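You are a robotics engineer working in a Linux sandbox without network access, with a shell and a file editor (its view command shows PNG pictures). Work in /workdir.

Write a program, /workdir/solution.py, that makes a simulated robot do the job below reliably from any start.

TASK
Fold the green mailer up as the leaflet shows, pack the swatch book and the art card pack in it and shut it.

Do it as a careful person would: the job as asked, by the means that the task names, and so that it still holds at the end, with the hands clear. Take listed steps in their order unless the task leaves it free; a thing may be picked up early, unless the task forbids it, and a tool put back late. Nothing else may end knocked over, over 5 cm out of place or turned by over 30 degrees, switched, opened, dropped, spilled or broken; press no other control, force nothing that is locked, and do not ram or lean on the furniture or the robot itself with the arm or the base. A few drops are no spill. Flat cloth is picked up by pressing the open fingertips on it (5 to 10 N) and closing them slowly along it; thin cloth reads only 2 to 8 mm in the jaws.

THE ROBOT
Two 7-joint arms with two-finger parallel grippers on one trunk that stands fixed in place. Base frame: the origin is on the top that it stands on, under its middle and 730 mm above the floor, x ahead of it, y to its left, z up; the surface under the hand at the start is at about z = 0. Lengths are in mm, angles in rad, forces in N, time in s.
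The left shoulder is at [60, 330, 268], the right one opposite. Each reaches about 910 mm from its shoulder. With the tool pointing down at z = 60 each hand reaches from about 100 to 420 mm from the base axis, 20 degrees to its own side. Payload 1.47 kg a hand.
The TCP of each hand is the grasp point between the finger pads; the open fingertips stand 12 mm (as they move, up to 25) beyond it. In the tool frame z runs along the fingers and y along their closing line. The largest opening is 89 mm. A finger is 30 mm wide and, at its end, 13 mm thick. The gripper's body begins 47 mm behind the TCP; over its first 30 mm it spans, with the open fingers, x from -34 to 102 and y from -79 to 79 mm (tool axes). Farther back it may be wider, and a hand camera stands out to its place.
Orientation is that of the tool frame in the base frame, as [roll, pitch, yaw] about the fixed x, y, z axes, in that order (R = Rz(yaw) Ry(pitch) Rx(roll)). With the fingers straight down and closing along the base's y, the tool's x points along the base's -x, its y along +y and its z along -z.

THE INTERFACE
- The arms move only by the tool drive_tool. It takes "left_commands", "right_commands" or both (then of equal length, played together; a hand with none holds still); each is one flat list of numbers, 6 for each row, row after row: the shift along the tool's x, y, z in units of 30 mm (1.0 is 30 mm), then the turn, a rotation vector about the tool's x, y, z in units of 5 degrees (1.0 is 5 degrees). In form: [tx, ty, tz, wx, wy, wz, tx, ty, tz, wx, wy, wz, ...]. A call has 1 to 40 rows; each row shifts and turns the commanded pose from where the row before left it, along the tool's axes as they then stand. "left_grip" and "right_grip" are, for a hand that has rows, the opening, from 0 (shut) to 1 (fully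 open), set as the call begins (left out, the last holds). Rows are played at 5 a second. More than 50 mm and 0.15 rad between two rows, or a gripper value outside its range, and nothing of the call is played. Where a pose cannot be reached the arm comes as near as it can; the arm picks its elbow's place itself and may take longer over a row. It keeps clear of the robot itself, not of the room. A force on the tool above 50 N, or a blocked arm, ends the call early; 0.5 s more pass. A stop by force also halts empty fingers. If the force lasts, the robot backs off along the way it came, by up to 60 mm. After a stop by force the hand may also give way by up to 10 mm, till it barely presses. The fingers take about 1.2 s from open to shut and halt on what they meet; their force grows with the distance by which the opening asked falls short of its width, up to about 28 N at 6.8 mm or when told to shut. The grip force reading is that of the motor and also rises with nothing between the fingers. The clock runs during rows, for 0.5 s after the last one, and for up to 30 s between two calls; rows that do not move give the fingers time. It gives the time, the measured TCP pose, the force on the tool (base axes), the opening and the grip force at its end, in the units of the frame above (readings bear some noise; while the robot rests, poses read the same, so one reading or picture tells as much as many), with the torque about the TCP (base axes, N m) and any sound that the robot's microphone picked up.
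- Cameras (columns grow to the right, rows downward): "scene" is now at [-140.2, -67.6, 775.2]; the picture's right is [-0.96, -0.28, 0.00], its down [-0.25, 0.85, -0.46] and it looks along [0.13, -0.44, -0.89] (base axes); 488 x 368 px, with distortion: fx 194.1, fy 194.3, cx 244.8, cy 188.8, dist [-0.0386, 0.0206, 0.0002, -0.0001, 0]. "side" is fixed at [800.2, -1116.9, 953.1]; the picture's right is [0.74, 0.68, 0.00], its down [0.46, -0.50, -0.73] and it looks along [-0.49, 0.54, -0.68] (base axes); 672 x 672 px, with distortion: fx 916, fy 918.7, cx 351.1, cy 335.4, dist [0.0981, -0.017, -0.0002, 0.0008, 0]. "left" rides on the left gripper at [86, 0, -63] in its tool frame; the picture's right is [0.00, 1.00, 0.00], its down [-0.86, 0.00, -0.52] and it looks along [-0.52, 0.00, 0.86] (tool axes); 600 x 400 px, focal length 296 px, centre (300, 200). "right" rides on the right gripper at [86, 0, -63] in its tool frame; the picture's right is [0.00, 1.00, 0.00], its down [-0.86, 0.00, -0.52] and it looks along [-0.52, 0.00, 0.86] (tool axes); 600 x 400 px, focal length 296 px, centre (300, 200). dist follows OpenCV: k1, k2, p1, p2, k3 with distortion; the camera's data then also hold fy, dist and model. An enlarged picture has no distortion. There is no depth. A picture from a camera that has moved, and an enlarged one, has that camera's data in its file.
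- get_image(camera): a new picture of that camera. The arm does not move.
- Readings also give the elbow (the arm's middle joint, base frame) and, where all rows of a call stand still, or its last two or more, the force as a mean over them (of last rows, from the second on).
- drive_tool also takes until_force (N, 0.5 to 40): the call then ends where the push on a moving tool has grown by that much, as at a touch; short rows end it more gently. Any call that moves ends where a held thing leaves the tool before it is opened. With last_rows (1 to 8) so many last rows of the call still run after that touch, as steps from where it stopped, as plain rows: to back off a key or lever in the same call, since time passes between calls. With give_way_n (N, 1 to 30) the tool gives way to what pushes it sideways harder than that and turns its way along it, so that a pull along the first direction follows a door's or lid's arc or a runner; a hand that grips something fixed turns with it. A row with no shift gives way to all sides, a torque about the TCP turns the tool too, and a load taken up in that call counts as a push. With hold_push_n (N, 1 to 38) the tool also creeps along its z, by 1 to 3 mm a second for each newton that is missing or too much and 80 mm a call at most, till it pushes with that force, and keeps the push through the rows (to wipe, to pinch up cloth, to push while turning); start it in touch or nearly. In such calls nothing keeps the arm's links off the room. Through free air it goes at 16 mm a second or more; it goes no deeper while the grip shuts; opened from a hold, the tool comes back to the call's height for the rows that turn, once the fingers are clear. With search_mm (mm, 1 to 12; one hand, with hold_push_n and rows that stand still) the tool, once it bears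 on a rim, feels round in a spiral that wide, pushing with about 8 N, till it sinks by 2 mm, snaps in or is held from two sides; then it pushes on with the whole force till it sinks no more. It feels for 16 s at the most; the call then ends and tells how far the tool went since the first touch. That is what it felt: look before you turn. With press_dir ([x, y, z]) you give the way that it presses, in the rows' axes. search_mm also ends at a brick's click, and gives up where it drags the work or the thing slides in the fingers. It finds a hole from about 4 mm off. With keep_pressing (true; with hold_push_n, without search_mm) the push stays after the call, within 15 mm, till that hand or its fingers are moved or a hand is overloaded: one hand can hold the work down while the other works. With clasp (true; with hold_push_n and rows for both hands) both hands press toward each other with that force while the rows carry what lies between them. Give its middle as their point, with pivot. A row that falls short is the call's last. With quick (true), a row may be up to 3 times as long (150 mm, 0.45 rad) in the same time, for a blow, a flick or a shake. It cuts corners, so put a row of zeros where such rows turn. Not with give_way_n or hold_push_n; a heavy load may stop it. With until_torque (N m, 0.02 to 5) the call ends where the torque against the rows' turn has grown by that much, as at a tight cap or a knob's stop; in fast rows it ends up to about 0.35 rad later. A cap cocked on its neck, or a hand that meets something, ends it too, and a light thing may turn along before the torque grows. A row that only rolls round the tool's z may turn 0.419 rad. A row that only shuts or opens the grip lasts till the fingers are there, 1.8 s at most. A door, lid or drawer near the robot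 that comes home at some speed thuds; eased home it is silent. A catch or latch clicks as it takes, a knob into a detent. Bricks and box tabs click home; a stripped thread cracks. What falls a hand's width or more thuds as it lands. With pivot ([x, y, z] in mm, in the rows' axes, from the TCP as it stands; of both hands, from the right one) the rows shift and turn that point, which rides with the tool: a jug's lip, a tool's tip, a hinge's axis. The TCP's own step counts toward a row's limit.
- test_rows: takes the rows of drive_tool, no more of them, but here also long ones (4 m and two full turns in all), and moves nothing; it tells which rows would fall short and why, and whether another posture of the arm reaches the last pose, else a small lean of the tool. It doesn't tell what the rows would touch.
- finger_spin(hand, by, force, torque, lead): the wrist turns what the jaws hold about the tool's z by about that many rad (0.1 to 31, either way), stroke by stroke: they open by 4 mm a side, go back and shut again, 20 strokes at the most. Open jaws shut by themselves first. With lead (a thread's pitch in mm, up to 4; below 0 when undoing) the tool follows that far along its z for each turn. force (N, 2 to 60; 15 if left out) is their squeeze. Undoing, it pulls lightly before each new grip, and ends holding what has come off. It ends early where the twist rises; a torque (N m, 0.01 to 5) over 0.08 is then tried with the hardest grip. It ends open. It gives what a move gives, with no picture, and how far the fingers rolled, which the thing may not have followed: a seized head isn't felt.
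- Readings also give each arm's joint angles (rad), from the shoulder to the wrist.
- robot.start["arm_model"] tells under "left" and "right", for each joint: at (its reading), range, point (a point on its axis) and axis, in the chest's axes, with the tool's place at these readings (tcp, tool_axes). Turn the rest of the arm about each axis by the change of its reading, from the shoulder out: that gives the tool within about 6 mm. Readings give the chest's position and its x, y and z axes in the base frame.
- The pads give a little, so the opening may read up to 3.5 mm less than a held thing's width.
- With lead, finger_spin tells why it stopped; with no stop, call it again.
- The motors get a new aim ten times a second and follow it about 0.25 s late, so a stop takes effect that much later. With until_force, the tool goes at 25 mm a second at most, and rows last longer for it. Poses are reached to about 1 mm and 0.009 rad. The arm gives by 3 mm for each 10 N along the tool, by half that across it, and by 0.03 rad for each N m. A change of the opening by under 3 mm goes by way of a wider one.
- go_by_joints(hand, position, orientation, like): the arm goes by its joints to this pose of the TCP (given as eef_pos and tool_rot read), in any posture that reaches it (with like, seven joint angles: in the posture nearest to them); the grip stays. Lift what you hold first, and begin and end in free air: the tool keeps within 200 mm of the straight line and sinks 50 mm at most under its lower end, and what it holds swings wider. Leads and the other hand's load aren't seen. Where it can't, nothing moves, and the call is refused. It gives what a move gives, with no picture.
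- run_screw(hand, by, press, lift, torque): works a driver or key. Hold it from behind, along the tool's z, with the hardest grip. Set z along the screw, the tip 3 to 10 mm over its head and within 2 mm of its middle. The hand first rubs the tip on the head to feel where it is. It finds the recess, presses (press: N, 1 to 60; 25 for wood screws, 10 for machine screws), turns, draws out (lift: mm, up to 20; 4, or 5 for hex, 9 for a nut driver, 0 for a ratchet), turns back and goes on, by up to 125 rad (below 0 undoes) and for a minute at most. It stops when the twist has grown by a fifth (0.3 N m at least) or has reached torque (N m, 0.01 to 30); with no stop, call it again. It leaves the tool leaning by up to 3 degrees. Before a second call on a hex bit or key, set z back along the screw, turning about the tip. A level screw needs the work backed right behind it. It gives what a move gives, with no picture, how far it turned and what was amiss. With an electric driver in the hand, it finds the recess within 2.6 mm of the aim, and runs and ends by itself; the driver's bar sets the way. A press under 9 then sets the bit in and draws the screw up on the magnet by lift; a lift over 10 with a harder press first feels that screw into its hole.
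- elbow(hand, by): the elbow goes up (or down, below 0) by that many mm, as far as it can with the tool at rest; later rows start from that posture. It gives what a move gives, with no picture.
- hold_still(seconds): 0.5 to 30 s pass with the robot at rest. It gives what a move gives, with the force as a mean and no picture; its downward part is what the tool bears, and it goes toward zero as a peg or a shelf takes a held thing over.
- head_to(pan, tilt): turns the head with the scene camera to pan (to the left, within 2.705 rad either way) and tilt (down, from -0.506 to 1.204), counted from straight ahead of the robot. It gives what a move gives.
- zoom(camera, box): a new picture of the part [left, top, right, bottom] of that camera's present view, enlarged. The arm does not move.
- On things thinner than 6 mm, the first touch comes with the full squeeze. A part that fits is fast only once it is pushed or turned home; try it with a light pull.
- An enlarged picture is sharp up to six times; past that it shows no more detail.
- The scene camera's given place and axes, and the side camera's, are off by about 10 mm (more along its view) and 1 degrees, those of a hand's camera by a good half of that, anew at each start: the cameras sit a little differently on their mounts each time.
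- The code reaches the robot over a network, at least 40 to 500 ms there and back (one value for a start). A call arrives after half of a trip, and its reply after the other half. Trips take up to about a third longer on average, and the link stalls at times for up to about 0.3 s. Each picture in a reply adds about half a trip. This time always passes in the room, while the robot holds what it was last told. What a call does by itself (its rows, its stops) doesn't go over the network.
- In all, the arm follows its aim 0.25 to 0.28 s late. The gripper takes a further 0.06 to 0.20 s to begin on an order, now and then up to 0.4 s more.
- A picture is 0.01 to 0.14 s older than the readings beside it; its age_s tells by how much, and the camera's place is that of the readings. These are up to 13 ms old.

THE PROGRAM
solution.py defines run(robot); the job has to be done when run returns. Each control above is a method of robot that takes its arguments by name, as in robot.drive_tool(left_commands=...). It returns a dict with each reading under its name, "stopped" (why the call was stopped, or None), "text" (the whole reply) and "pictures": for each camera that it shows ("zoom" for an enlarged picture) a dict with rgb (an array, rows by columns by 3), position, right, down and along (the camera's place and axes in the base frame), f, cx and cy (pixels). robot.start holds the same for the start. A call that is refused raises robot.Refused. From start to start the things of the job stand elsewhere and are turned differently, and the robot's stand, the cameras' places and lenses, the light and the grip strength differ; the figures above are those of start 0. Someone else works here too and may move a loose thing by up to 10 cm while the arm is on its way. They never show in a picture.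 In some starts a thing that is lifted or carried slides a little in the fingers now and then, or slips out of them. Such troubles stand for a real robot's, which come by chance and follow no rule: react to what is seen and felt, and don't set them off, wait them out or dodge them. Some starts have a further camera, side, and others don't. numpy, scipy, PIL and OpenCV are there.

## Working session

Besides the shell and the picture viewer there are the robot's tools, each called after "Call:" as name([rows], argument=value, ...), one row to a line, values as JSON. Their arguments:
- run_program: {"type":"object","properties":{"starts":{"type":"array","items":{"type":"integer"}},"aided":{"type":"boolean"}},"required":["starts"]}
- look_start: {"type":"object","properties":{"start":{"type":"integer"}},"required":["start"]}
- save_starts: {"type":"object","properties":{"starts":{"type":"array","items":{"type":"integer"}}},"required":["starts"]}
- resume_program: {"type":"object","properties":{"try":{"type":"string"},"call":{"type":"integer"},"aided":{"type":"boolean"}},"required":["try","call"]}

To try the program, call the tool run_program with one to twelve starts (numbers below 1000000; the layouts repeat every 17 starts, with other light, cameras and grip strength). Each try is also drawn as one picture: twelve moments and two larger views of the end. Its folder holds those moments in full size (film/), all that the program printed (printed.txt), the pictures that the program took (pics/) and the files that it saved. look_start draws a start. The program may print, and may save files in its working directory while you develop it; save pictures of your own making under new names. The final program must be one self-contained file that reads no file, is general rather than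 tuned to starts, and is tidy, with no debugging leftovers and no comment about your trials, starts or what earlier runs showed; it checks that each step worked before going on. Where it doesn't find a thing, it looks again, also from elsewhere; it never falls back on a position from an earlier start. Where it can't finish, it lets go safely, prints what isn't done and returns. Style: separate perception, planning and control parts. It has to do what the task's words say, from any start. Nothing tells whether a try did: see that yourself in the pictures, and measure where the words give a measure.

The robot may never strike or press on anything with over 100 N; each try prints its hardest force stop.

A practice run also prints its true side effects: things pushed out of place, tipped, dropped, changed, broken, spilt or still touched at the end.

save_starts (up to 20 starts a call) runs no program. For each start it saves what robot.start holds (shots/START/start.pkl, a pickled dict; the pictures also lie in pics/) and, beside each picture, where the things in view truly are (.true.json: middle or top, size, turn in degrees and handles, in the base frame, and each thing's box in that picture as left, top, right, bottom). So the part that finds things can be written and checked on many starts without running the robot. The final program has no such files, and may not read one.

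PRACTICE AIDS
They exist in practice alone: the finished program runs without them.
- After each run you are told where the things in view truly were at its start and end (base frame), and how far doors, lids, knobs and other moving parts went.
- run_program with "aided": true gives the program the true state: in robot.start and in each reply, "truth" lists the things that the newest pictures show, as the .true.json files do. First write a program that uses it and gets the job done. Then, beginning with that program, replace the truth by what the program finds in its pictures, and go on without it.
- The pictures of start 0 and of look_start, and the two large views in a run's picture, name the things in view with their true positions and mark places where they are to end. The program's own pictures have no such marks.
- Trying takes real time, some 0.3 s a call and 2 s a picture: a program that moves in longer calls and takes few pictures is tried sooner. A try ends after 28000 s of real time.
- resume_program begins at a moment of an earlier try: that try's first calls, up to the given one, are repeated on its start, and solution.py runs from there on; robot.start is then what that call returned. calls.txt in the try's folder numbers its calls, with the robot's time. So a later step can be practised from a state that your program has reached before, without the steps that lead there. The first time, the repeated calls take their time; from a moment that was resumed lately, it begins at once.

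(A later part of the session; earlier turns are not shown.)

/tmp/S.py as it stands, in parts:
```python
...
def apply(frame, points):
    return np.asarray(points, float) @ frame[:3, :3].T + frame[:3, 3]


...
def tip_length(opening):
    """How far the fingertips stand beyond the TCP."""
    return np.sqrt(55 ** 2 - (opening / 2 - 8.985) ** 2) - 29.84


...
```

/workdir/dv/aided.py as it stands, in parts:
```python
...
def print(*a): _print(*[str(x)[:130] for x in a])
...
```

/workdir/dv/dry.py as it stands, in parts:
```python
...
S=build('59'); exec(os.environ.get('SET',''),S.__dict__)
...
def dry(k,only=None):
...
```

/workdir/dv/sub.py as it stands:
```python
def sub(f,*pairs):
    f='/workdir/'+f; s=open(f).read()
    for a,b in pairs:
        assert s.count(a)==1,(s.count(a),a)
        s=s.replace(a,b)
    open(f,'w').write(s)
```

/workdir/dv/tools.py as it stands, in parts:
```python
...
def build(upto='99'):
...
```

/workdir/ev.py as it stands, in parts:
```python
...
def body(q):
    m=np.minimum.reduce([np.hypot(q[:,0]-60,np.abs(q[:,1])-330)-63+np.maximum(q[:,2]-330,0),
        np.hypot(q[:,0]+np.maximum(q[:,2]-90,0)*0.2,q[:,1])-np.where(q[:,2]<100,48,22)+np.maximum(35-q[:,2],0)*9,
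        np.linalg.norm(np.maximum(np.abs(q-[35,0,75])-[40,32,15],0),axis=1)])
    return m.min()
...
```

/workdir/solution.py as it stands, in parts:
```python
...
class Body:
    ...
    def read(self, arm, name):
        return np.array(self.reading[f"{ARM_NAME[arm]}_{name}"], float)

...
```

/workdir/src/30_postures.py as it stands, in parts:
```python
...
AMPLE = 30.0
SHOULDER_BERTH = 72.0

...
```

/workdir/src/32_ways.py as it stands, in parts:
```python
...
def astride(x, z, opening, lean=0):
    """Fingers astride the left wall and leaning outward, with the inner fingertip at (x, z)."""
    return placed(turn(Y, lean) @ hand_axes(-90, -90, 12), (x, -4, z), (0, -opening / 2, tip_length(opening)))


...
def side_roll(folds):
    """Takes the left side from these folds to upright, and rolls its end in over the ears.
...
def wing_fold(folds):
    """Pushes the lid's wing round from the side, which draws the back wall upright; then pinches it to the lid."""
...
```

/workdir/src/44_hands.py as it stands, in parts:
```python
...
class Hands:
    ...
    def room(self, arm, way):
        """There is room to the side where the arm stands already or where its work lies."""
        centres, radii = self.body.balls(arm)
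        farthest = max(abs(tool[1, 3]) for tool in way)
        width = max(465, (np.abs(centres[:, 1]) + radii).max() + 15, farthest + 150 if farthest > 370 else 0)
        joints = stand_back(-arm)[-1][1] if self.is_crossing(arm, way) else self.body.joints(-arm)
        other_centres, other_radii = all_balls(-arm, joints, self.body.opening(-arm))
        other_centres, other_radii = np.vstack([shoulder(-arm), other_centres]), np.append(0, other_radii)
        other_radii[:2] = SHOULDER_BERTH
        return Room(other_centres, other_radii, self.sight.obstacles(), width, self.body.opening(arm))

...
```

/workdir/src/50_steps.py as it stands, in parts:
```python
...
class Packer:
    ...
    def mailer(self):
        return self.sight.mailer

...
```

```bash
cd /workdir && cat src/34_layout.py dv/aided.py dv/dry.py
```

```text
# ======================================================================================
# Planning: where the work is done, and how the things are picked up and put down
# ======================================================================================

MAIN_STATION = (235, 0, 90)
SWING_STATION = (280, -120, 90)
EAR_STATION = (225, 25, 52)
SIDE_STATION = (214, -28, 75)
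LID_STATION = (222, -30, 55)
SHUT_STATION = (235, -75, 90)
WORK_CENTRE, WORK_RADIUS = np.array([225.0, 0, 0]), 242
DRAG_SHARE, DRAG_TURN = 0.43, 0.63e-3
DRAG_SPOTS = (0, 45), (0, 0), (0, -55), (0, 120), (0, 190), (70, 45), (-70, 45), (110, 0), (-110, 0), (160, 0), (-160, 0)
LANE, LIFT, BOX_LIFT = 255.0, 30.0, 95.0


def level_gap(points, others):
    return ball_gap(points[None] * [1, 1, 0], 0, others * [1, 1, 0], 0)[0]


def items_gap(frame, other):
    return level_gap(apply(frame, ITEM_POINTS), apply(other, ITEM_POINTS))


def blank_station(frame):
    """Where the flat blank is to lie for its front wall to be raised; it may stay a little askew."""
    return flat_pose(218, 0, 90 + np.clip(wrap(bearing(frame[:3, 0]) - 90), -10, 10))


def misplacement(frame):
    goal = blank_station(frame)
    askew = abs(wrap(bearing(frame[:3, 0]) - bearing(goal[:3, 0])))
    return np.hypot(norm((frame - goal)[:3, 3]), 2.5 * askew) + 1.8 * askew


def is_at_station(blank):
    return norm(blank.centre - blank_station(blank.frame)[:3, 3]) < 9 and abs(blank.yaw - 90) < 22


def dragged(frame, start, stroke):
    """The poses that the blank passes as a fingertip is drawn over it: it follows by a share and turns."""
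    frames = [frame]
    for done in (0.25, 0.75):
        middle = apply(frames[-1], BLANK_MIDDLE)
        spin = DRAG_TURN * np.cross(start + done * stroke - middle, stroke / 2)[2]
        frames.append(moved(turn_about(middle, Z, spin) @ frames[-1], DRAG_SHARE * stroke / 2))
    return frames


def is_on_blank(frame, point):
    x, y, _ = apply(inv(frame), point)
    return any(abs(x) < wide and low < y < high for wide, low, high in ((200, -36, 36), (115, -88, 90), (60, -92, 250)))


def useful_drags(frame):
    """Start, stroke and poses of the drags that bring the blank nearer to its station, the best first."""
    direct = (blank_station(frame) - frame)[:3, 3] / DRAG_SHARE
    lengths = {min(norm(direct), longest) for longest in (100, 160, 230)} | {50, 100, 160}
    drags = []
    for spot, length, angle in product(DRAG_SPOTS, lengths, range(0, 360, 20)):
        stroke = length * heading(bearing(direct) + angle)
        start = apply(frame, (*spot, CARD)) - (1 - DRAG_SHARE) * stroke / 2
        frames = dragged(frame, start, stroke)
        gain = misplacement(frame) - misplacement(frames[-1])
        if gain > 0.5 and all(is_on_blank(at, start + k / 2 * stroke) for k, at in enumerate(frames)):
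            drags.append((gain, start, stroke, frames))
    return [drag[1:] for drag in sorted(drags, key=lambda drag: -drag[0])]


def drag_options(frame, things):
    """Arm, way and the blank's next pose for drags on which the blank keeps clear of things and stands.

    A fingertip that is pushed away from its shoulder digs in, so it is only drawn toward it or round it."""
    def clearance(at):
        points = apply(at, BLANK_POINTS)
        return min(level_gap(points, things) - 15, 398 - points[:, 0].max(), 70 + points[:, 0].min())

    needed = min(0, clearance(frame) - 1)
    for start, stroke, frames in useful_drags(frame):
        line = np.linspace(start, start + stroke, 5) * [1, 1, 0]
        if line[:, 0].max() > 345 or norm(line, axis=1).min() < 110 or min(map(clearance, frames[1:])) < needed:
            continue
        for arm in sorted(ARM_NAME, key=lambda arm: -arm * line[2, 1]):
            reach = norm(line - shoulder(arm) * [1, 1, 0], axis=1)
            away = bearing(line[2] - shoulder(arm))
            is_drawn = np.diff(reach).max() < 0.2 * norm(stroke) / 4
            for camera in (0, 60, -60) if is_drawn and 205 < reach.min() and reach.max() < 680 else ():
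                first, last = (pressing(point, away + camera, away, np.interp(reach.min(), (230, 290), (15, 0)))
                               for point in (start, start + stroke))
                yield arm, [moved(first, 70 * Z), first, last] + lifted_off(arm, last), frames[-1]


def plan_parking(blank, items):
    """The side to start the folding on, and in order the things that have to be moved, each with its spot."""
    seen = np.vstack([blank.points()] + [apply(frame, ITEM_POINTS) for frame in items.values()])
    spots = [flat_pose(LANE, side * y, 0) for side in ARM_NAME
             for y in np.arange(290, np.clip((side * seen[:, 1]).max() - 25, 366, 480), 15)]
    goal, plans = blank_station(blank.frame), []
    low_hands = [station(*SIDE_STATION, side) @ mirrored(whole_way(flap_lift()[0])[-1], side) for side in ARM_NAME]
    for side in ARM_NAME:
        route = [blank.frame, goal] + [station(*place, side) for place in (SWING_STATION, SIDE_STATION)]
        swept = np.vstack([apply(frame, BLANK_POINTS) for frame in subdivided(route, 25, 0.1)])

        def is_clear(frame, lies_there=False):
            points = apply(frame, ITEM_POINTS)
            needed = np.clip(level_gap(points, blank.points()) - 3, 9, 20) if lies_there else 20
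            return (level_gap(points, swept) > needed and level_gap(points, WORK_CENTRE[None]) > WORK_RADIUS + 20
                    and all(block_distance(apply(inv(tool), points), hand_blocks(0)).min() > 7 for tool in low_hands))

        free = [spot for spot in spots if is_clear(spot)]
        choices = {name: [frame] + free if is_clear(frame, True) else free for name, frame in items.items()}
        for first, second in (ITEMS, ITEMS[::-1]):
            for one, other in product(choices[first], choices[second]):
                moves = [(name, spot) for name, spot in ((first, one), (second, other)) if spot is not items[name]]
                if not moves or min(items_gap(one, other), items_gap(one, items[second])) > 21:
                    cost = sum(1000 + norm(spot[:3, 3] - items[name][:3, 3]) + 2 * abs(spot[1, 3]) for name, spot in moves)
                    plans.append((cost + side * blank.centre[1], side, moves))
    if not plans:
        raise Trouble("there is no room to put the things aside")
    return min(plans, key=lambda plan: plan[0])[1:]


@dataclass
class Grasp:
    """An arm, the end of the thing that its camera is on, its lean toward the camera and across, and its opening."""
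    arm: int
    end: float
    lean: float
    across: float
    opening: float

    def holding(self, across=0):
        """The tool's pose in the frame of the thing, which lines up with the pads once it is lifted."""
        axes = turn(Z, self.end) @ turn(X, across) @ hand_axes(0, 0, self.lean)
        return placed(axes, (0, 0, 9), (0, 0, tip_length(ITEM_SIZE[1])))

    def pick(self, frame):
        return frame @ self.holding(self.across)


def low_approach(arm, tool):
    """The way down to a pose on the table; near the shoulder the arm only reaches it from low outside."""
    outside = drawn_out(arm, tool, 262)
    return [moved(outside, 110 * Z), moved(outside, 38 * Z), moved(tool, LIFT * Z), tool]


def carrying_way(pick, put, into_box):
    """From one place on the table to another: low, and along the lane that runs before the robot."""
    first, last = pick[:3, 3] + LIFT * Z, put[:3, 3] + (BOX_LIFT if into_box else LIFT) * Z
    toward = np.sign(last[1] - first[1])
    corners = [first] + ([np.array([LANE, first[1], first[2]])] if first[0] < LANE - 40 else [])
    if into_box and abs(last[1] - first[1]) > 260:
        corners += [np.array([LANE, last[1] - toward * away, height]) for away, height in ((230, first[2]), (130, last[2]))]
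    elif into_box:
        corners = [first] + [np.array([*corner[:2], last[2]]) for corner in corners]
    corners.append(last)
    travelled = np.cumsum([0] + [norm(b - a) for a, b in zip(corners, corners[1:])])
    spin = difference(pick, put)[1] / max(travelled[-1], 1e-6)
    return [pose(pick[:3, :3] @ Rotation.from_rotvec(spin * done).as_matrix(), corner)
            for done, corner in zip(travelled, corners)]


def way_off(arm, put, in_box):
    return [moved(put, 14 * Z), moved(put, 100 * Z)] if in_box else low_approach(arm, put)[2::-1]


def place_in_box(packed):
    """Where a thing goes in the mailer's frame: a finger's width from the side wall and from what is packed."""
    other = next((frame[0, 3] for frame in packed.values()), -34)
    return pose(turn(Z, -90), (-np.sign(other) * np.clip(68 - abs(other), 30, 39), 3.5, CARD))


def is_in_box(frame):
    """Whether a thing at this pose in the mailer's frame is within the walls."""
    x, y, _ = apply(frame, ITEM_POINTS).T
    return np.abs(x).max() < 80 and np.abs(y).max() < HALF_DEPTH + 3


def lies_well(frame, is_first):
    """Whether a thing in the box leaves room for the wings, the tuck flap and the thing that is to follow."""
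    x, y, _ = apply(frame, ITEM_POINTS).T
    return is_in_box(frame) and np.abs(x).max() < 70 and y.min() > -48.5 and (abs(frame[0, 3]) > 28 or not is_first)


def grasps(leans):
    options = [Grasp(*option) for option in product(ARM_NAME, (0, 180), leans, (0, 10, -10), (72, 60))]
    return sorted(options, key=lambda grasp: (-grasp.opening, abs(grasp.lean - leans[0]) + 2 * abs(grasp.across)))


def plan_carrying(frame, goals, into_box, others, quality_of, spoilt):
    """The grasp on a thing and the goal for it that leave the arm most room; spoilt grasps come last.

    The x axis of a goal is where the hand's camera is to point; either end of the thing may be there."""
    best = (-np.inf, None, None)
    for rank, grasp in enumerate(grasps((8, 0, 16) if into_box else (0, 12, -12, 22))):
        arm, pick = grasp.arm, grasp.pick(frame)
        if best[0] > AMPLE - 12 - 0.4 * rank:
            break
        if min(block_distance(apply(inv(tool), others), hand_blocks(grasp.opening)).min()
               for tool in low_approach(arm, pick)) < (grasp.opening - 56) / 8:
            continue
        for goal in (goal @ flat_pose(0, 0, grasp.end) for goal in goals):
            put = goal @ grasp.holding()
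            way = low_approach(arm, pick) + carrying_way(pick, put, into_box) + [put] + way_off(arm, put, into_box)
            handicap = 0.2 * rank + 15 * (grasp in spoilt)
            quality = quality_of(arm, way, best[0] + handicap) - handicap
            if quality > best[0]:
                best = (quality, grasp, goal)
    if best[0] < -25:
        raise Trouble("neither hand can carry it")
    return best[1:]


import pickle, time, base64
TN={'front wall':'front','back wall':'back','lid':'lid','tuck flap':'tuck'}
for _a,_n in(('right','left'),('left','right')):
    TN.update({_a+' front ear':'front ear '+_n,_a+' back ear':'back ear '+_n,_a+' lid wing':'wing '+_n,_a+' outer wall':'outer '+_n,_a+' wall top':'top '+_n,_a+' inner wall':'inner '+_n})
def true_frame(tr):
    m=tr['green mailer']; a0=np.radians(m['yaw']); A=[(0,0)];B=[m['centre'][:2]]
    for n,l in {'front wall':(0,-54),'back wall':(0,54),'left outer wall':(-88.3,0),'right outer wall':(88.3,0)}.items():
        if n in tr: A.append(l);B.append(tr[n]['pivot'][:2])
    for s,n in((-1,'left'),(1,'right')):
        if all(abs(tr.get(n+k,{'now':9})['now'])<3 for k in(' outer wall',' wall top',' inner wall')):
            A+=[(s*186.05,0),(s*156.1,0),(s*149.3,0)];B+=[tr[n+' inner wall']['centre'][:2],tr[n+' inner wall']['pivot'][:2],tr[n+' wall top']['pivot'][:2]]
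    A=np.array(A,float);B=np.array(B,float); a,bb=A-A.mean(0),B-B.mean(0); k=2500
    th=np.degrees(np.arctan2((a[:,0]*bb[:,1]-a[:,1]*bb[:,0]).sum()+k*np.sin(a0),(a*bb).sum()+k*np.cos(a0)))
    return flat_pose(*(B.mean(0)-turn(Z,th)[:2,:2]@A.mean(0)),th)
def short(n): return ''.join(w[0] for w in n.split()) if ' ' in n else n[:2]
def show(m): return f"({m.centre[0]:.0f},{m.centre[1]:.0f},{m.yaw:.0f}) "+' '.join(f"{short(n)}{a:.0f}" for n,a in m.folds.items() if abs(a)>2)
class Rec:
    """wraps the robot: counts calls, keeps truth and pictures"""
    def __init__(s,robot):
        s.r=robot; s.last=s.start=robot.start; s.Refused=robot.Refused; s.n=0; s.truth={}; s.fresh={}; s.V=[]; s.log=[]; s.hard=0; s.step=''; s.T={}
    def __getattr__(s,name):
        def f(**kw):
            s.n+=1; t0=time.time(); old=s.last; rep=getattr(s.r,name)(**kw); s.last=rep if 'left_eef_pos' in rep else old; s.T[name]=s.T.get(name,0)+time.time()-t0
            if rep.get('pictures') and 'truth' in rep:
                t=rep['truth']; t=t['things'] if isinstance(t,dict) else t
                t={x['name'].replace('green mailer ',''):x for x in t}; s.truth.update(t); s.fresh.update(t)
            if name in('drive_tool','go_by_joints','elbow'):
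                s.hard=max(s.hard,*(norm(rep[a+'_ft_force']) for a in('left','right')))
                a='left' if 'left_commands' in kw or kw.get('hand')=='left' else 'right'
                arm=1 if a=='left' else -1; q=np.array(rep[a+'_joint angles']); c,r=arm_balls(arm,q[None]); wide=(abs(c[0,:,1])+r).max(); note=f'WIDE{wide:.0f}' if wide>458 and abs(rep[a+'_eef_pos'][1])<370 else ''
                if name=='drive_tool' and not rep['stopped']:
                    q0=np.array(old[a+'_joint angles'])[None]; ax,tc=kinematics(arm,q0)[:2]; way=[pose(ax[0],tc[0])]
                    for row in np.reshape(kw[a+'_commands'],(-1,6)): way.append(way[-1]@small_motion(row*[30,30,30,5,5,5]))
                    dev=abs(track(arm,q0,way)[0][-1][0]-q).max()
                    if dev>.3: note+=f' DEV{dev:.1f}'
                if note: note+=str(q.round(1).tolist())
                s.log.append(f"{s.n} {note} {s.step[:14]} {name[:5]} {a[0]} p{np.round(rep[a+'_eef_pos']).astype(int).tolist()} w{rep[a+'_width']:.0f} F{np.round(rep['left_ft_force']).astype(int).tolist()}{np.round(rep['right_ft_force']).astype(int).tolist()} {(rep['stopped'] or '')[:60]} {' '.join(l for l in rep['text'].splitlines() if l.startswith('heard') or 'short' in l)[:150]}")
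            return rep
        return f
def true_item(t): return flat_pose(*t['centre'][:2],t['yaw'])
def true_mailer(tr): return Mailer(true_frame(tr),{TN[n]:t['now'] for n,t in tr.items() if n in TN})
def off(a,b): d=inv(a)@b; return f"{d[0,3]:.1f},{d[1,3]:.1f},{bearing(d[:3,0]):.1f}"
def recording(robot):
    R=Rec(robot); p=Packer(R); b=p.body; sg=p.sight; raw=b.view; R.events=[]; R.support=0
    def view(camera,picture):
        pic=dict(picture); pic['rgb']=cv2.imencode('.png',np.asarray(pic['rgb'],np.uint8))[1]
        R.V.append(dict(camera=camera,picture=pic,reading={k:v for k,v in b.reading.items() if k not in('pictures','text','truth')},call=R.n)); v=raw(camera,picture); v.index=len(R.V)-1; return v
    b.view=view
    fm=sg.fit_mailer
    def fit_mailer(v,d):
        f=fm(v,d); R.support=f"{R.support or ''} s{f.support:.2f}"; return f
    sg.fit_mailer=fit_mailer
    def wrapped(kind):
        f=getattr(sg,kind)
        def g(*a):
            k=len(R.V); given=a and isinstance(a[0],list); R.support=0; t0=time.time()
            if not given: R.fresh={}
            e=dict(kind=kind,step=R.step,holder=p.hands.holder,call=R.n,guess=sg.mailer and (sg.mailer.frame,dict(sg.mailer.folds)),changed=set(sg.changed),loose=set(sg.loose),items=dict(sg.items),packed=dict(sg.packed),seats=b.seats.values.copy(),args=() if given else a)
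            r=None; err=''
            try: r=f(*a); return r
            except Trouble as t: err='!!'; raise
            finally:
                e.update(views=[v.index for v in a[0]] if given else list(range(k,len(R.V))),truth=dict(R.truth),fresh=list(R.fresh),result=sg.mailer and (sg.mailer.frame,dict(sg.mailer.folds))); R.events.append(e)
                tr=R.truth if given else {n:R.truth[n] for n in R.fresh}; txt=''
                if kind in('observe','calibrate','confirm') and sg.mailer:
                    txt=f"{R.support or ''} "
                    if 'green mailer' in tr:
                        tm=true_mailer(tr); R.true=tm
                        txt+=off(tm.frame,sg.mailer.frame)+' '+' '.join(f"{short(n)}{x:.0f}{sg.mailer.folds[n]-x:+.0f}" for n,x in tm.folds.items() if abs(sg.mailer.folds[n]-x)>4 and kind=='observe')
                    else: txt+=show(sg.mailer)
                for n in(ITEMS if kind=='find_missing' else a[:1] if kind.startswith('look') else()):
                    fr=b.tool(a[1])@inv(r) if kind=='look_at_held' and r is not None else sg.mailer.frame@sg.packed[n] if n in sg.packed else sg.items.get(n)
                    txt+=f" {n[:3]} "+('none' if fr is None or(n in sg.missing and kind!='look_at_held') else off(true_item(tr[n]),fr) if n in tr else str(fr[:3,3].round()))
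                R.log.append(f"-- e{len(R.events)-1} {kind} {txt} {err} {time.time()-t0:.0f}s")
        setattr(sg,kind,g)
    for kind in('observe','calibrate','confirm','find_missing','look_at_item','look_at_held','look_in_box'): wrapped(kind)
    R.true=None
    return R,p
def get_state(p):
    sg,h,b=p.sight,p.hands,p.body
    return dict(m=sg.mailer and (sg.mailer.frame,sg.mailer.folds),p={k:v for k,v in vars(p).items() if k not in('body','sight','hands','spoilt') and not callable(v)},h=(h.holder,h.grip,h.place,h.wall),aim=b.aim,seats=vars(b.seats),pan=b.head_pan,
        extra={k:v for k,v in vars(sg).items() if k not in('body','mailer') and not callable(v)})
def set_state(p,s):
    sg,h,b=p.sight,p.hands,p.body
    sg.mailer=s['m'] and Mailer(*s['m']); vars(p).update(s['p']); h.holder,h.grip,h.place,h.wall=s['h']; vars(b.seats).update(s['seats']); b.head_pan=s['pan']; vars(sg).update(s['extra'])
    for a in(1,-1):
        if norm((b.aim[a]-s['aim'][a])[:3,3])<4: b.aim[a]=s['aim'][a]
CAMS=('scene',); WATCH=''
def trace(R,p):
    R.fresh={}
    for c in CAMS: R.get_image(camera=c)
    R.log[-1]+=' | '+' '.join(f"{short(TN[n])}{t['now']:.0f}" for n,t in sorted(R.fresh.items()) if n in TN and abs(t['now'])>2 and(not WATCH or short(TN[n]) in WATCH.split()))
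_print=print
def print(*a): _print(*[str(x)[:130] for x in a])
TRACE=(); RESUME=None; TRIES=3; STOP='zz'; RECOVER=False
def run(robot):
    R,p=recording(robot); t0=time.time(); states=[]; first=0
    move=p.body.move
    def traced(*a,**k):
        r=move(*a,**k)
        if any(t in R.step for t in TRACE): trace(R,p)
        return r
    p.body.move=traced
    if RESUME: first,R.n,st=pickle.loads(base64.b64decode(RESUME)); set_state(p,st)
    real=p.steps; recover=p.recover
    def recovering(folds):
        try: recover(folds)
        except Trouble as e: R.log.append('== recover TROUBLE '+str(e)[:90]); raise
    p.recover=recovering
    def steps():
        for k,(name,f,folds) in enumerate(real()):
            if k<first: continue
            def g(k=k,name=name,f=f):
                states.append(pickle.dumps((k,R.n,get_state(p)))); R.step=name; R.hard=0; n0=R.n; err=''; i=len(states)-1
                try: f()
                except Trouble as e:
                    err='TROUBLE '+str(e)[:90]; k0=len(R.V); R.fresh={}
                    if p.mailer:
                        for c in('scene','left','right'): p.body.zoom(c,p.mailer.centre+30*Z,220)
                    if 'green mailer' in R.fresh: R.true=true_mailer(R.fresh)
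                    err+=f' v{k0}'; raise
                finally: R.log.append(f"== s{i} @{n0} {name[:22]} F{R.hard:.0f} {show(R.true or p.mailer) if p.mailer else ''} {err}")
            yield name,g,folds
            if name.startswith(STOP): return
    p.steps=steps
    try: do_job(p); p.let_go()
    except Exception:
        import traceback; open('crash.txt','w').write(traceback.format_exc()); print('CRASH',traceback.format_exc().splitlines()[-1][:100])
    finally:
        open('log.txt','w').write('\n'.join(R.log)+'\n'); print(f'{time.time()-t0:.0f}s {R.n} calls cpu {time.process_time():.0f}')
        for i in range(0,len(R.V),60): pickle.dump(R.V[i:i+60],open(f'views{i//60:02}.pkl','wb'))
        pickle.dump(dict(events=R.events,states=states),open('rec.pkl','wb'))
"""kinematic dry run: python3 dv/dry.py layouts... ; env SET='NAME=val;..'"""
import sys,os; sys.path.insert(0,'/workdir/dv')
from tools import *
import numpy as np
S=build('59'); exec(os.environ.get('SET',''),S.__dict__)
from scipy.spatial.transform import Rotation as Rot
class Dry:
    class Refused(Exception): pass
    def __init__(s,k):
        s.start={a:b for a,b in start(k).items() if a!='pictures'}; s.r=dict(s.start); s.m={}; s.why={}; s.n=0
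    def put(s,arm,q):
        n=S.ARM_NAME[arm]; ax,p,_,pts=S.kinematics(arm,q[None]); s.r[n+'_joint angles']=q.tolist(); s.r[n+'_eef_pos']=p[0].tolist(); s.r[n+'_tool_rot']=Rot.from_matrix(ax[0]).as_euler('xyz').tolist()
        b=s.p.body; b.reading=s.r; room=S.Room(*b.balls(-arm),np.zeros((1,3))-500,900,b.opening(arm)); T=S.pose(ax[0],p[0])
        C=S.apply(T,np.vstack([S.block_corners(x) for x in S.hand_blocks(room.opening)])); c,r=S.arm_balls(arm,q[None])
        O=S.apply(S.inv(b.tool(-arm)),C)
        for k,v in dict(leaf=min(S.stand_gap(C[None],np.zeros(len(C)),room)[0],S.stand_gap(c,r,room)[0]),arm=S.arm_margin(arm,q[None],room)[0],mast=S.capsule_gap(C[None],0,S.MAST+[S.column(1),S.column(-1)])[0],
            other=min(S.block_distance(O,S.hand_blocks(b.opening(-arm))).min(),S.ball_gap(C[None],0,room.other_centres[:-10],room.other_radii[:-10])[0]),wide=465-max(abs(C[:,1]).max(),(abs(c[0,:,1])+r).max())).items():
            if v<s.m.get(k,999):
                s.m[k]=v; s.why[k]=f"{n[0]}{p[0].round().astype(int).tolist()}".replace(' ','')+(min(terms(S,arm,q[None],room).items(),key=lambda t:t[1][0])[0] +str(q.round(1)).replace('  ',' ') if k=='arm' else '')
    def rep(s,stopped=None,text=''): s.n+=1; return {**s.r,'stopped':stopped,'text':text}
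    def drive_tool(s,until_force=None,**kw):
        for arm,n in S.ARM_NAME.items():
            if n+'_commands' not in kw: continue
            if n+'_grip' in kw: s.r[n+'_width']=max(kw[n+'_grip']*89,s.inhand)
            P=s.p.body.aim[arm].copy(); q=np.array(s.r[n+'_joint angles']); rows=np.reshape(kw[n+'_commands'],(-1,6))
            if until_force in(4,8) and s.inhand>3: until_force=None
            if until_force: rows=rows[:len(rows)*6//11+1]
            for r in rows:
                P=P@S.pose(Rot.from_rotvec(np.radians(r[3:]*5)).as_matrix(),r[:3]*30); q,left=S.converge(arm,q[None],P,3); q=q[0]
                if np.abs(r).max()>0: s.put(arm,q)
            f=-s.p.mailer.frame[:3,1]*5 if s.p.mailer else np.zeros(3); s.r[n+'_ft_force']=[f[0],f[1],30]
        return s.rep('as was asked' if until_force else None,'heard: click, click')
    inhand=3
    def go_by_joints(s,hand,position,orientation,like):
        arm=1 if hand=='left' else -1; q0=np.array(s.r[hand+'_joint angles'])
        for t in np.linspace(0,1,9)[1:]: s.put(arm,q0+t*(np.array(like)-q0))
        return s.rep()
    def hold_still(s,seconds): return s.rep()
def dry(k,only=None):
    R=Dry(k); p=R.p=S.Packer(R); T=truth0(k); sg=p.sight; out=[]
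    def survey():
        f=lambda t:S.flat_pose(*t['centre'][:2],t['yaw'])
        sg.mailer=S.Mailer(f(T['green mailer']),dict.fromkeys(S.FOLDS,np.float64(0))); sg.items={n:f(T[n]) for n in S.ITEMS}
    def look(name,arm): R.inhand=52
    sg.table_views=sg.mailer_views=lambda:[]; sg.find_missing=lambda v:(survey(),sg.missing.clear()); sg.observe=lambda drift:sg.mailer.folds.update({n:np.float64(a) for n,a in sg.mailer.folds.items()}); sg.look_at_item=look; sg.look_at_held=lambda n,a,g:g; sg.calibrate=lambda *a:True; sg.confirm=lambda:None; sg.look_in_box=p.body.look=lambda n:None
    raw=S.plan_transfer.raw if hasattr(S.plan_transfer,'raw') else S.plan_transfer
    def pt(*a,**kw):
        t=raw(*a,**kw)
        if sys._getframe(2).f_code.co_name=='quality': return t
        if t.margin<float(os.environ.get('EX',-999)): print(k,R.step,a[0],round(t.margin)); explain(S,*a); sys.stdout.flush()
        R.m['plan']=min(R.m.get('plan',999),t.margin); return t
    pt.raw=raw; S.plan_transfer=pt
    for name,f,_ in p.steps():
        R.m={}; R.inhand=3; R.step=name; t=time.time(); err=''
        try: f()
        except S.Trouble as e: err='TROUBLE '+str(e)
        bad=' '.join(f"{a}={b:.0f}{R.why.get(a,'') if WHY else ''}" for a,b in R.m.items() if b<LIM)
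        if (bad or err) and not name.startswith('find'): out.append(f"{k:2} {name[:24]:24} {bad} {err}".replace("'",''))
        if err or name.startswith(STOP): break
    return out+[f'{k:2} side {p.side} calls {R.n}']
WHY=os.environ.get('WHY','1')=='1'; LIM=float(os.environ.get('LIM',5)); STOP=os.environ.get('STOP','zz')
if __name__=='__main__':
    from multiprocessing import Pool
    with Pool(os.cpu_count()) as P:
        for o in P.map(dry,[int(a) for a in sys.argv[1:]] or range(17)): print('\n'.join(o))
```

```bash
cd /workdir && export OMP_NUM_THREADS=1 OPENBLAS_NUM_THREADS=1 && python3 - <<'E'
import sys; sys.path.insert(0,'dv')
from sub import sub
sub('src/44_hands.py',("""        other_radii[:2] = SHOULDER_BERTH
""","""        other_radii[:len(SHOULDER_BERTH)] = SHOULDER_BERTH
"""))
sub('src/30_postures.py',("SHOULDER_BERTH = 72.0","SHOULDER_BERTH = (72, 72, 82, 82, 66)"))
sub('dv/dry.py',("sg.look_in_box=p.body.look=lambda n:None","p.body.look=lambda n:None; sg.look_in_box=lambda n:S.inv(sg.mailer.frame)@sg.items[n]"))
E
time LIM=3 python3 dv/dry.py 0 7 2>&1 | cut -c1-220
```

```text
 0 put the things aside     leaf=1l[317,279,69] 
 0 bring the blank before t wide=-169r[293,-552,130] 
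 0 raise the front wall     wide=0r[184,-43,140] 
 0 crease the back wall     leaf=-1r[338,-177,48] mast=-8l[187,-18,69] 
 0 stand the long walls up  leaf=-16l[387,-98,51] 
 0 fold the left ears in    plan=2 leaf=-13l[362,60,45] 
 0 roll the left side in    other=-9l[247,20,88] 
 0 fold the right ears in   leaf=-10r[360,-63,47] 
 0 roll the right side in   other=-9r[247,-20,88] 
 0 pack the swatch book     wide=-305r[104,-648,55] 
 0 side 1 calls 365
 7 put the things aside     wide=-6r[301,-102,273] plan=-3 
 7 raise the front wall     wide=3r[195,-48,140] 
 7 crease the back wall     leaf=-1r[338,-177,48] mast=-8l[187,-18,69] 
 7 stand the long walls up  plan=-12 leaf=-16l[387,-98,51] arm=-6l[7,-112,192]mast[ 0.5 -0.1 1.2 2.2 0.1 1. -1.5] wide=2l[193,50,197] 
 7 fold the left ears in    plan=-17 leaf=-13l[362,60,45] 
 7 roll the left side in    other=-9l[247,20,88] 
 7 fold the right ears in   leaf=-10r[360,-63,47] 
 7 roll the right side in   other=-9r[247,-20,88] 
 7 pack the swatch book     wide=-137r[286,-490,61] 
 7 side 1 calls 318
real	2m38.787s
user	3m41.492s
sys	0m23.334s
```

```bash
cd /workdir && grep -n -A6 "^def astride" src_076/32_ways.py; grep -n -A24 "^def side_roll" src_076/32_ways.py; cat dv/tools.py | head -80
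```

```text
181:def astride(x, z, opening):
182-    """Fingers astride the left wall, with the inner fingertip at (x, z)."""
183-    return placed(hand_axes(-90, -90, 12), (x + opening / 2, -4, z), (0, 0, tip_length(opening)))
184-
185-
186-def under_flap(angle, out=0):
187-    """Shut fingers under the end of the left side flap."""
207:def side_roll(folds):
208-    """Takes the left side from these folds to upright, and rolls its end in over the ears."""
209-    def by_outer_finger(x, z, lean, opening):
210-        return placed(turn(Y, lean) @ astride(0, 0, 0)[:3, :3], (x, -4, z), (0, opening / 2, tip_length(opening)))
211-
212-    outer = folds[sided("outer", 1)]
213-    if outer > 75:
214-        up = [Stroke([astride(56, 90, 42)], opening=42, rest=3)]
215-    elif folds[sided("inner", 1)] > 40:
216-        up = [Stroke([by_outer_finger(160, 110, 36, 86), by_outer_finger(152, 44, 36, 86)], opening=86),
217-              Stroke([by_outer_finger(90, 44, 36, 86)], 8), Stroke([by_outer_finger(90, 48, 26, 54)], 6, 54, 3)]
218-    else:
219-        first = under_flap(max(outer - 20, 16), 12)
220-        up = [Stroke([moved(first, 70 * Z), first], opening=0),
221-              Stroke([under_flap(a) for a in np.linspace(max(outer - 10, 22), 90, 6)], 12),
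222-              Stroke([astride(115, 104, 0)]), Stroke([astride(104, 104, 60)], opening=60, rest=3),
223-              Stroke([astride(72, 104, 60), astride(53, 89, 60), astride(44, 67, 60)], 10)]
224-    curl = [Stroke([astride(x, z, gap)], 6, opening, rest) for x, z, gap, opening, rest in (
225-        (46, 44, 56, 56, 3), (56, 28, 42, 42, 3), (68, 20, 27, 27, 3), (75, 18, 17, 14, 4),
226-        (79, 18, 11, 7, 4), (80, 18, 10, 0, 4), (78, 18, 13, 13, 4), (70, 20, 30, 30, 3))]
227-    return up + curl[outer > 75:] + [Stroke([backed(astride(70, 20, 30), 70)])]
228-
229-
230-def tipped(frame, side, far_side_flat):
231-    """The mailer tipped so that a finger fits under the edge of one side flap."""
import sys, glob, pickle, json, time
sys.path.insert(0,'/workdir')
from PIL import Image
def build(upto='99'):
    g={}
    import types
    m=types.ModuleType('S'); sys.modules['S']=m
    src=''.join(open(f).read() for f in sorted(glob.glob('/workdir/src/*.py')) if f.split('/')[-1][:2]<=upto)
    open('/tmp/S.py','w').write(src)
    exec(compile(src,'/tmp/S.py','exec'),m.__dict__)
    import numpy as np; np.set_printoptions(precision=2,suppress=True,linewidth=200)
    m.BARE_ROOM=m.Room(np.array([-900*m.Z]),np.ones(1),np.array([-900*m.Z]),465,0)
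    return m
def start(k): return pickle.load(open(f'/workdir/shots/{k}/start.pkl','rb'))
def sheet(ims,cols,w=None,out='/workdir/v/m.png'):
    import numpy as np, cv2
    if w: ims=[cv2.resize(i,(w,int(i.shape[0]*w/i.shape[1])),interpolation=cv2.INTER_AREA if w<i.shape[1] else cv2.INTER_CUBIC) for i in ims]
    ims=[np.dstack([i]*3) if i.ndim==2 else i for i in ims]
    H=max(i.shape[0] for i in ims); W=max(i.shape[1] for i in ims); R=-(-len(ims)//cols)
    S=np.zeros((R*H,cols*W,3),np.uint8)
    for k,i in enumerate(ims): S[k//cols*H:k//cols*H+i.shape[0],k%cols*W:k%cols*W+i.shape[1]]=i
    Image.fromarray(S).save(out)
class Fake:
    def __init__(s,r): s.start=r
def views(S,f):
    out=[]; b=None
    for v in pickle.load(open(f,'rb')):
        b=b or S.Body(Fake(v['reading'])); b.reading=v['reading']; out.append(b.view(v['camera'],v['picture']))
    return out
def draw(S,v,m=None,mask=True):
    import numpy as np, cv2
    im=v.rgb.astype(np.uint8).copy()
    if mask:
        for M,col in(((v.robot_depth<1e4),(255,0,255)),(v.green>S.GREEN,(255,255,0))):
            cv2.drawContours(im,cv2.findContours(M.astype(np.uint8),cv2.RETR_LIST,cv2.CHAIN_APPROX_NONE)[0],-1,col,1)
    if m is not None:
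        for n,F in zip(S.PANELS,m.frames()):
            cv2.polylines(im,[np.round(v.project(S.PANELS[n].outline@F[:3,:2].T+F[:3,3]+1.5*F[:3,2])*16).astype(np.int32)],True,(255,0,0),1,cv2.LINE_AA,4)
    return im
def truth0(k):
    T={}
    for f in glob.glob(f'/workdir/shots/{k%17}/pics/*.true.json'):
        d=json.load(open(f))
        for t in (d if isinstance(d,list) else d.get('things',d)): T[t['name']]=t
    return T
def surveys(): return sorted(glob.glob('/workdir/runs/06[78]_*/views.pkl'))
def num(f): return int(f.split('_start')[1].split('/')[0])
def terms(S,arm,q,room):
    import numpy as np
    _,tcp,_,P=S.kinematics(arm,q); c,r=S.arm_balls(arm,q); a,s,u=(P[:,3]*[1,arm,1]).T
    return dict(quad=2*(np.hypot(np.maximum(c[...,0]+60,0),np.maximum(465-abs(c[...,1]),0))-r).min(1),ez=u-380,lim=300*np.minimum(q-S.JOINT_LOW,S.JOINT_HIGH-q).min(1)-12,q6=200*q[:,5],
      mast=S.capsule_gap(c,r,S.MAST),col=S.capsule_gap(c[:,-10:],r[-10:],[S.column(-arm)]),stand=2*S.stand_gap(c,r,room),q4=300*(3.06-q[:,3]),own=1.5*((np.linalg.norm(c[:,:2,None]-c[:,None,18:],axis=3)-r[:2,None]-r[18:]).min((1,2))-44),other=2*S.ball_gap(c[:,:-2],r[:-2],room.other_centres,room.other_radii)-26)
def hterms(S,way,room):
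    import numpy as np
    P=np.array(S.subdivided(way,30,0.2)); c,r=S.hand_balls(P[:,:3,:3],P[:,:3,3],room.opening)
    return {k:round(v.min()) for k,v in dict(mast=S.capsule_gap(c,r,S.MAST+[S.column(1),S.column(-1)]),stand=S.stand_gap(c,r,room),floor=(c[...,2]-r).min(1)-25,things=S.ball_gap(c,r,room.things,0),other=S.ball_gap(c,r,room.other_centres,room.other_radii)).items() if v.min()<30}
def explain(S,arm,joints,tool,way,room,height,barred):
    import numpy as np
    print('  from',tool[:3,3].round(),'to',way[0][:3,3].round(),way[0][:3,2].round(1),'x',way[0][:3,0].round(1))
    for e in S.side_ways(arm,way[0],height)[:3]:
        e=e[::-1]; E=S.postures(arm,e[0])
        if not len(E): print('  no posture'); continue
        m=S.way_margin(arm,E,e+way,room)[0]; k=m.argmax(); Q,miss=S.track(arm,E[k:k+1],e+way); t=terms(S,arm,Q[:,0],room)
        print('  own',round(m[k]),{a:(round(v.min()),int(v.argmin())) for a,v in t.items() if v.min()<30},len(Q),'hand',hterms(S,e,room),'swing',round(S.swing_margin(arm,joints,E[k:k+1],room)[0]))
def rec(run):
    import glob
    d=glob.glob(f'/workdir/runs/{run}')[0]; R=pickle.load(open(d+'/rec.pkl','rb'))
    if 'V' not in R: R['V']=[v for f in sorted(glob.glob(d+'/views??.pkl')) for v in pickle.load(open(f,'rb'))]
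    return R
def rviews(S,R,idx,seats=None):
    import cv2
    out=[]; b=None
    for i in idx:
        v=R['V'][i]; b=b or S.Body(Fake(v['reading'])); b.reading=v['reading']
        if seats is not None: b.seats=seats
        out.append(b.view(v['camera'],{**v['picture'],'rgb':cv2.imdecode(v['picture']['rgb'],1)}))
    return out
def devns(S):
    src=open('/workdir/dv/aided.py').read(); exec(src[:src.index('class Rec:')],S.__dict__)
    S.true_item=lambda t:S.flat_pose(*t['centre'][:2],t['yaw'])
```

```bash
cd /workdir && export OMP_NUM_THREADS=1 OPENBLAS_NUM_THREADS=1 && python3 - <<'E'
import sys; sys.path.insert(0,'dv')
from sub import sub
sub('src/32_ways.py',("(x, -4, z), (0, -opening / 2, tip_length(opening)))","(x, -4, z), (0, opening / 2, tip_length(opening)))"))
from tools import *
S=build('59')
import numpy as np
for st in S.side_roll({'outer left':40,'inner left':0,'top left':0})[2:]:
    for T in st.way:
        o=st.opening
        print(o, 'tcp',T[:3,3].round(), 'z',T[:3,2].round(2))
for a in [(46,73,60,30),(58,70,38,30),(70,67,23,30),(70,40,21,10),(78,15,11,0)]:
    T=S.astride(*a); print(a,[S.apply(T,(0,s*a[2]/2,S.tip_length(a[2]))).round() for s in(1,-1)])
# wing & lid helper signs
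for st in S.wing_fold({'lid':0,'back':85})[3:]:
    T=st.way[-1]; o=st.opening; print(o,[S.apply(T,(0,s*o/2,S.tip_length(o))).round() for s in(1,-1)])
E
time STOP='roll the right' LIM=3 python3 dv/dry.py 6 2>&1 | cut -c1-220
```

```text
None tcp [115.  -9. 128.] z [ 0.    0.21 -0.98]
60 tcp [134.  -8. 125.] z [ 0.    0.21 -0.98]
None tcp [105.  -8. 119.] z [-0.17  0.21 -0.96]
None tcp [90. -8. 98.] z [-0.37  0.21 -0.91]
None tcp [82. -8. 76.] z [-0.49  0.21 -0.85]
38 tcp [86. -9. 81.] z [-0.49  0.21 -0.85]
22 tcp [92. -9. 83.] z [-0.49  0.21 -0.85]
None tcp [89. -9. 72.] z [-0.37  0.21 -0.91]
None tcp [85. -9. 62.] z [-0.17  0.21 -0.96]
28 tcp [78. -9. 42.] z [ 0.    0.21 -0.98]
19 tcp [80. -9. 40.] z [ 0.    0.21 -0.98]
8 tcp [84. -9. 48.] z [ 0.    0.21 -0.98]
None tcp [84. -9. 40.] z [ 0.    0.21 -0.98]
30 tcp [85. -9. 39.] z [ 0.    0.21 -0.98]
None tcp [ 85. -25. 113.] z [ 0.    0.21 -0.98]
(46, 73, 60, 30) [array([46., -4., 73.]), array([98., -4., 43.])]
(58, 70, 38, 30) [array([58., -4., 70.]), array([91., -4., 51.])]
(70, 67, 23, 30) [array([70., -4., 67.]), array([90., -4., 56.])]
(70, 40, 21, 10) [array([70., -4., 40.]), array([91., -4., 36.])]
(78, 15, 11, 0) [array([78., -4., 15.]), array([89., -4., 15.])]
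44 [array([119.,  67., 118.]), array([119.,  23., 118.])]
44 [array([ 77.,  67., 118.]), array([ 77.,  23., 118.])]
40 [array([ 53.,  64., 118.]), array([ 53.,  24., 118.])]
26 [array([ 47.,  60., 118.]), array([ 47.,  34., 118.])]
12.5 [array([ 45.,  58., 118.]), array([ 45.,  46., 118.])]
44 [array([127.,  67., 118.]), array([127.,  23., 118.])]
 6 put the things aside     wide=-24r[317,-279,141] 
 6 bring the blank before t wide=2r[368,-167,348] 
 6 raise the front wall     leaf=-2l[354,29,28] arm=3r[185,-36,20]own[ 0.6 -0.  0.7 2.9 1.  0.1 1.7] wide=3r[185,-36,140] 
 6 crease the back wall     leaf=-1l[338,177,48] mast=-8r[187,18,69] 
 6 stand the long walls up  plan=-12 leaf=-16r[387,98,51] arm=-6r[7,112,192]mast[ 0.5 -0.1 1.2 2.2 0.1 1. -1.5] wide=2r[193,-50,197] 
 6 fold the right ears in   plan=-17 leaf=-13r[362,-60,45] 
 6 side -1 calls 147
real	0m50.058s
user	0m44.016s
sys	0m4.532s
```

```bash
cd /workdir && export OMP_NUM_THREADS=1 OPENBLAS_NUM_THREADS=1 && (SET='SHOULDER_BERTH=(72,72)' STOP='fold the right ears' LIM=3 python3 dv/dry.py 6 2>&1 | cut -c1-120 | grep plan &  EX=-10 STOP='fold the right ears' LIM=3 python3 dv/dry.py 6 2>&1 | cut -c1-220 | grep -v "^ 6 "; wait)
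```

```text
6 stand the long walls up -1 -12
  from [ 359. -188.  381.] to [-13. 130. 177.] [ 0.  0. -1.] x [-1.  0.  0.]
  own 9 {'mast': (9, 4), 'other': (25, 6)} 47 hand {'mast': 25, 'other': 13} swing -59
  own 9 {'mast': (9, 5), 'other': (25, 7)} 48 hand {'mast': 25, 'other': 13} swing -59
  own 9 {'mast': (9, 5), 'other': (25, 7)} 48 hand {'mast': 25, 'other': 13} swing -59
6 fold the right ears in 1 -17
  from [359. 188. 381.] to [360. 181. 134.] [-0.1 -0.1 -1. ] x [-0.   1.  -0.1]
  own 15 {'lim': (23, 10), 'stand': (15, 10)} 21 hand {} swing -18
  own 15 {'lim': (23, 11), 'stand': (15, 11)} 22 hand {} swing -18
  own 15 {'ez': (25, 12), 'lim': (23, 12), 'stand': (15, 12)} 23 hand {} swing -58
 6 stand the long walls up  plan=-12 leaf=-16r[387,98,51] arm=-6r[7,112,192]mast[ 0.5 -0.1 1.2 2.2 0.1 1. -1.5] wide=2r[
 6 fold the right ears in   plan=-17 leaf=-13r[362,-60,45] 
```

```bash
cd /workdir && echo "TRACE=('roll','wing','shut','press the lid'); WATCH='ol tl il or tr ir ba bel ber wl wr li tu'" > dv/x.py && sh mk dv/aided.py dv/x.py && python3 -c "import ast;ast.parse(open('solution.py').read())"; cat lg
```

```text
for d in $(ls -d runs/$1*); do echo $d; grep "^==" $d/log.txt | cut -c4-${2:-200}; done
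```

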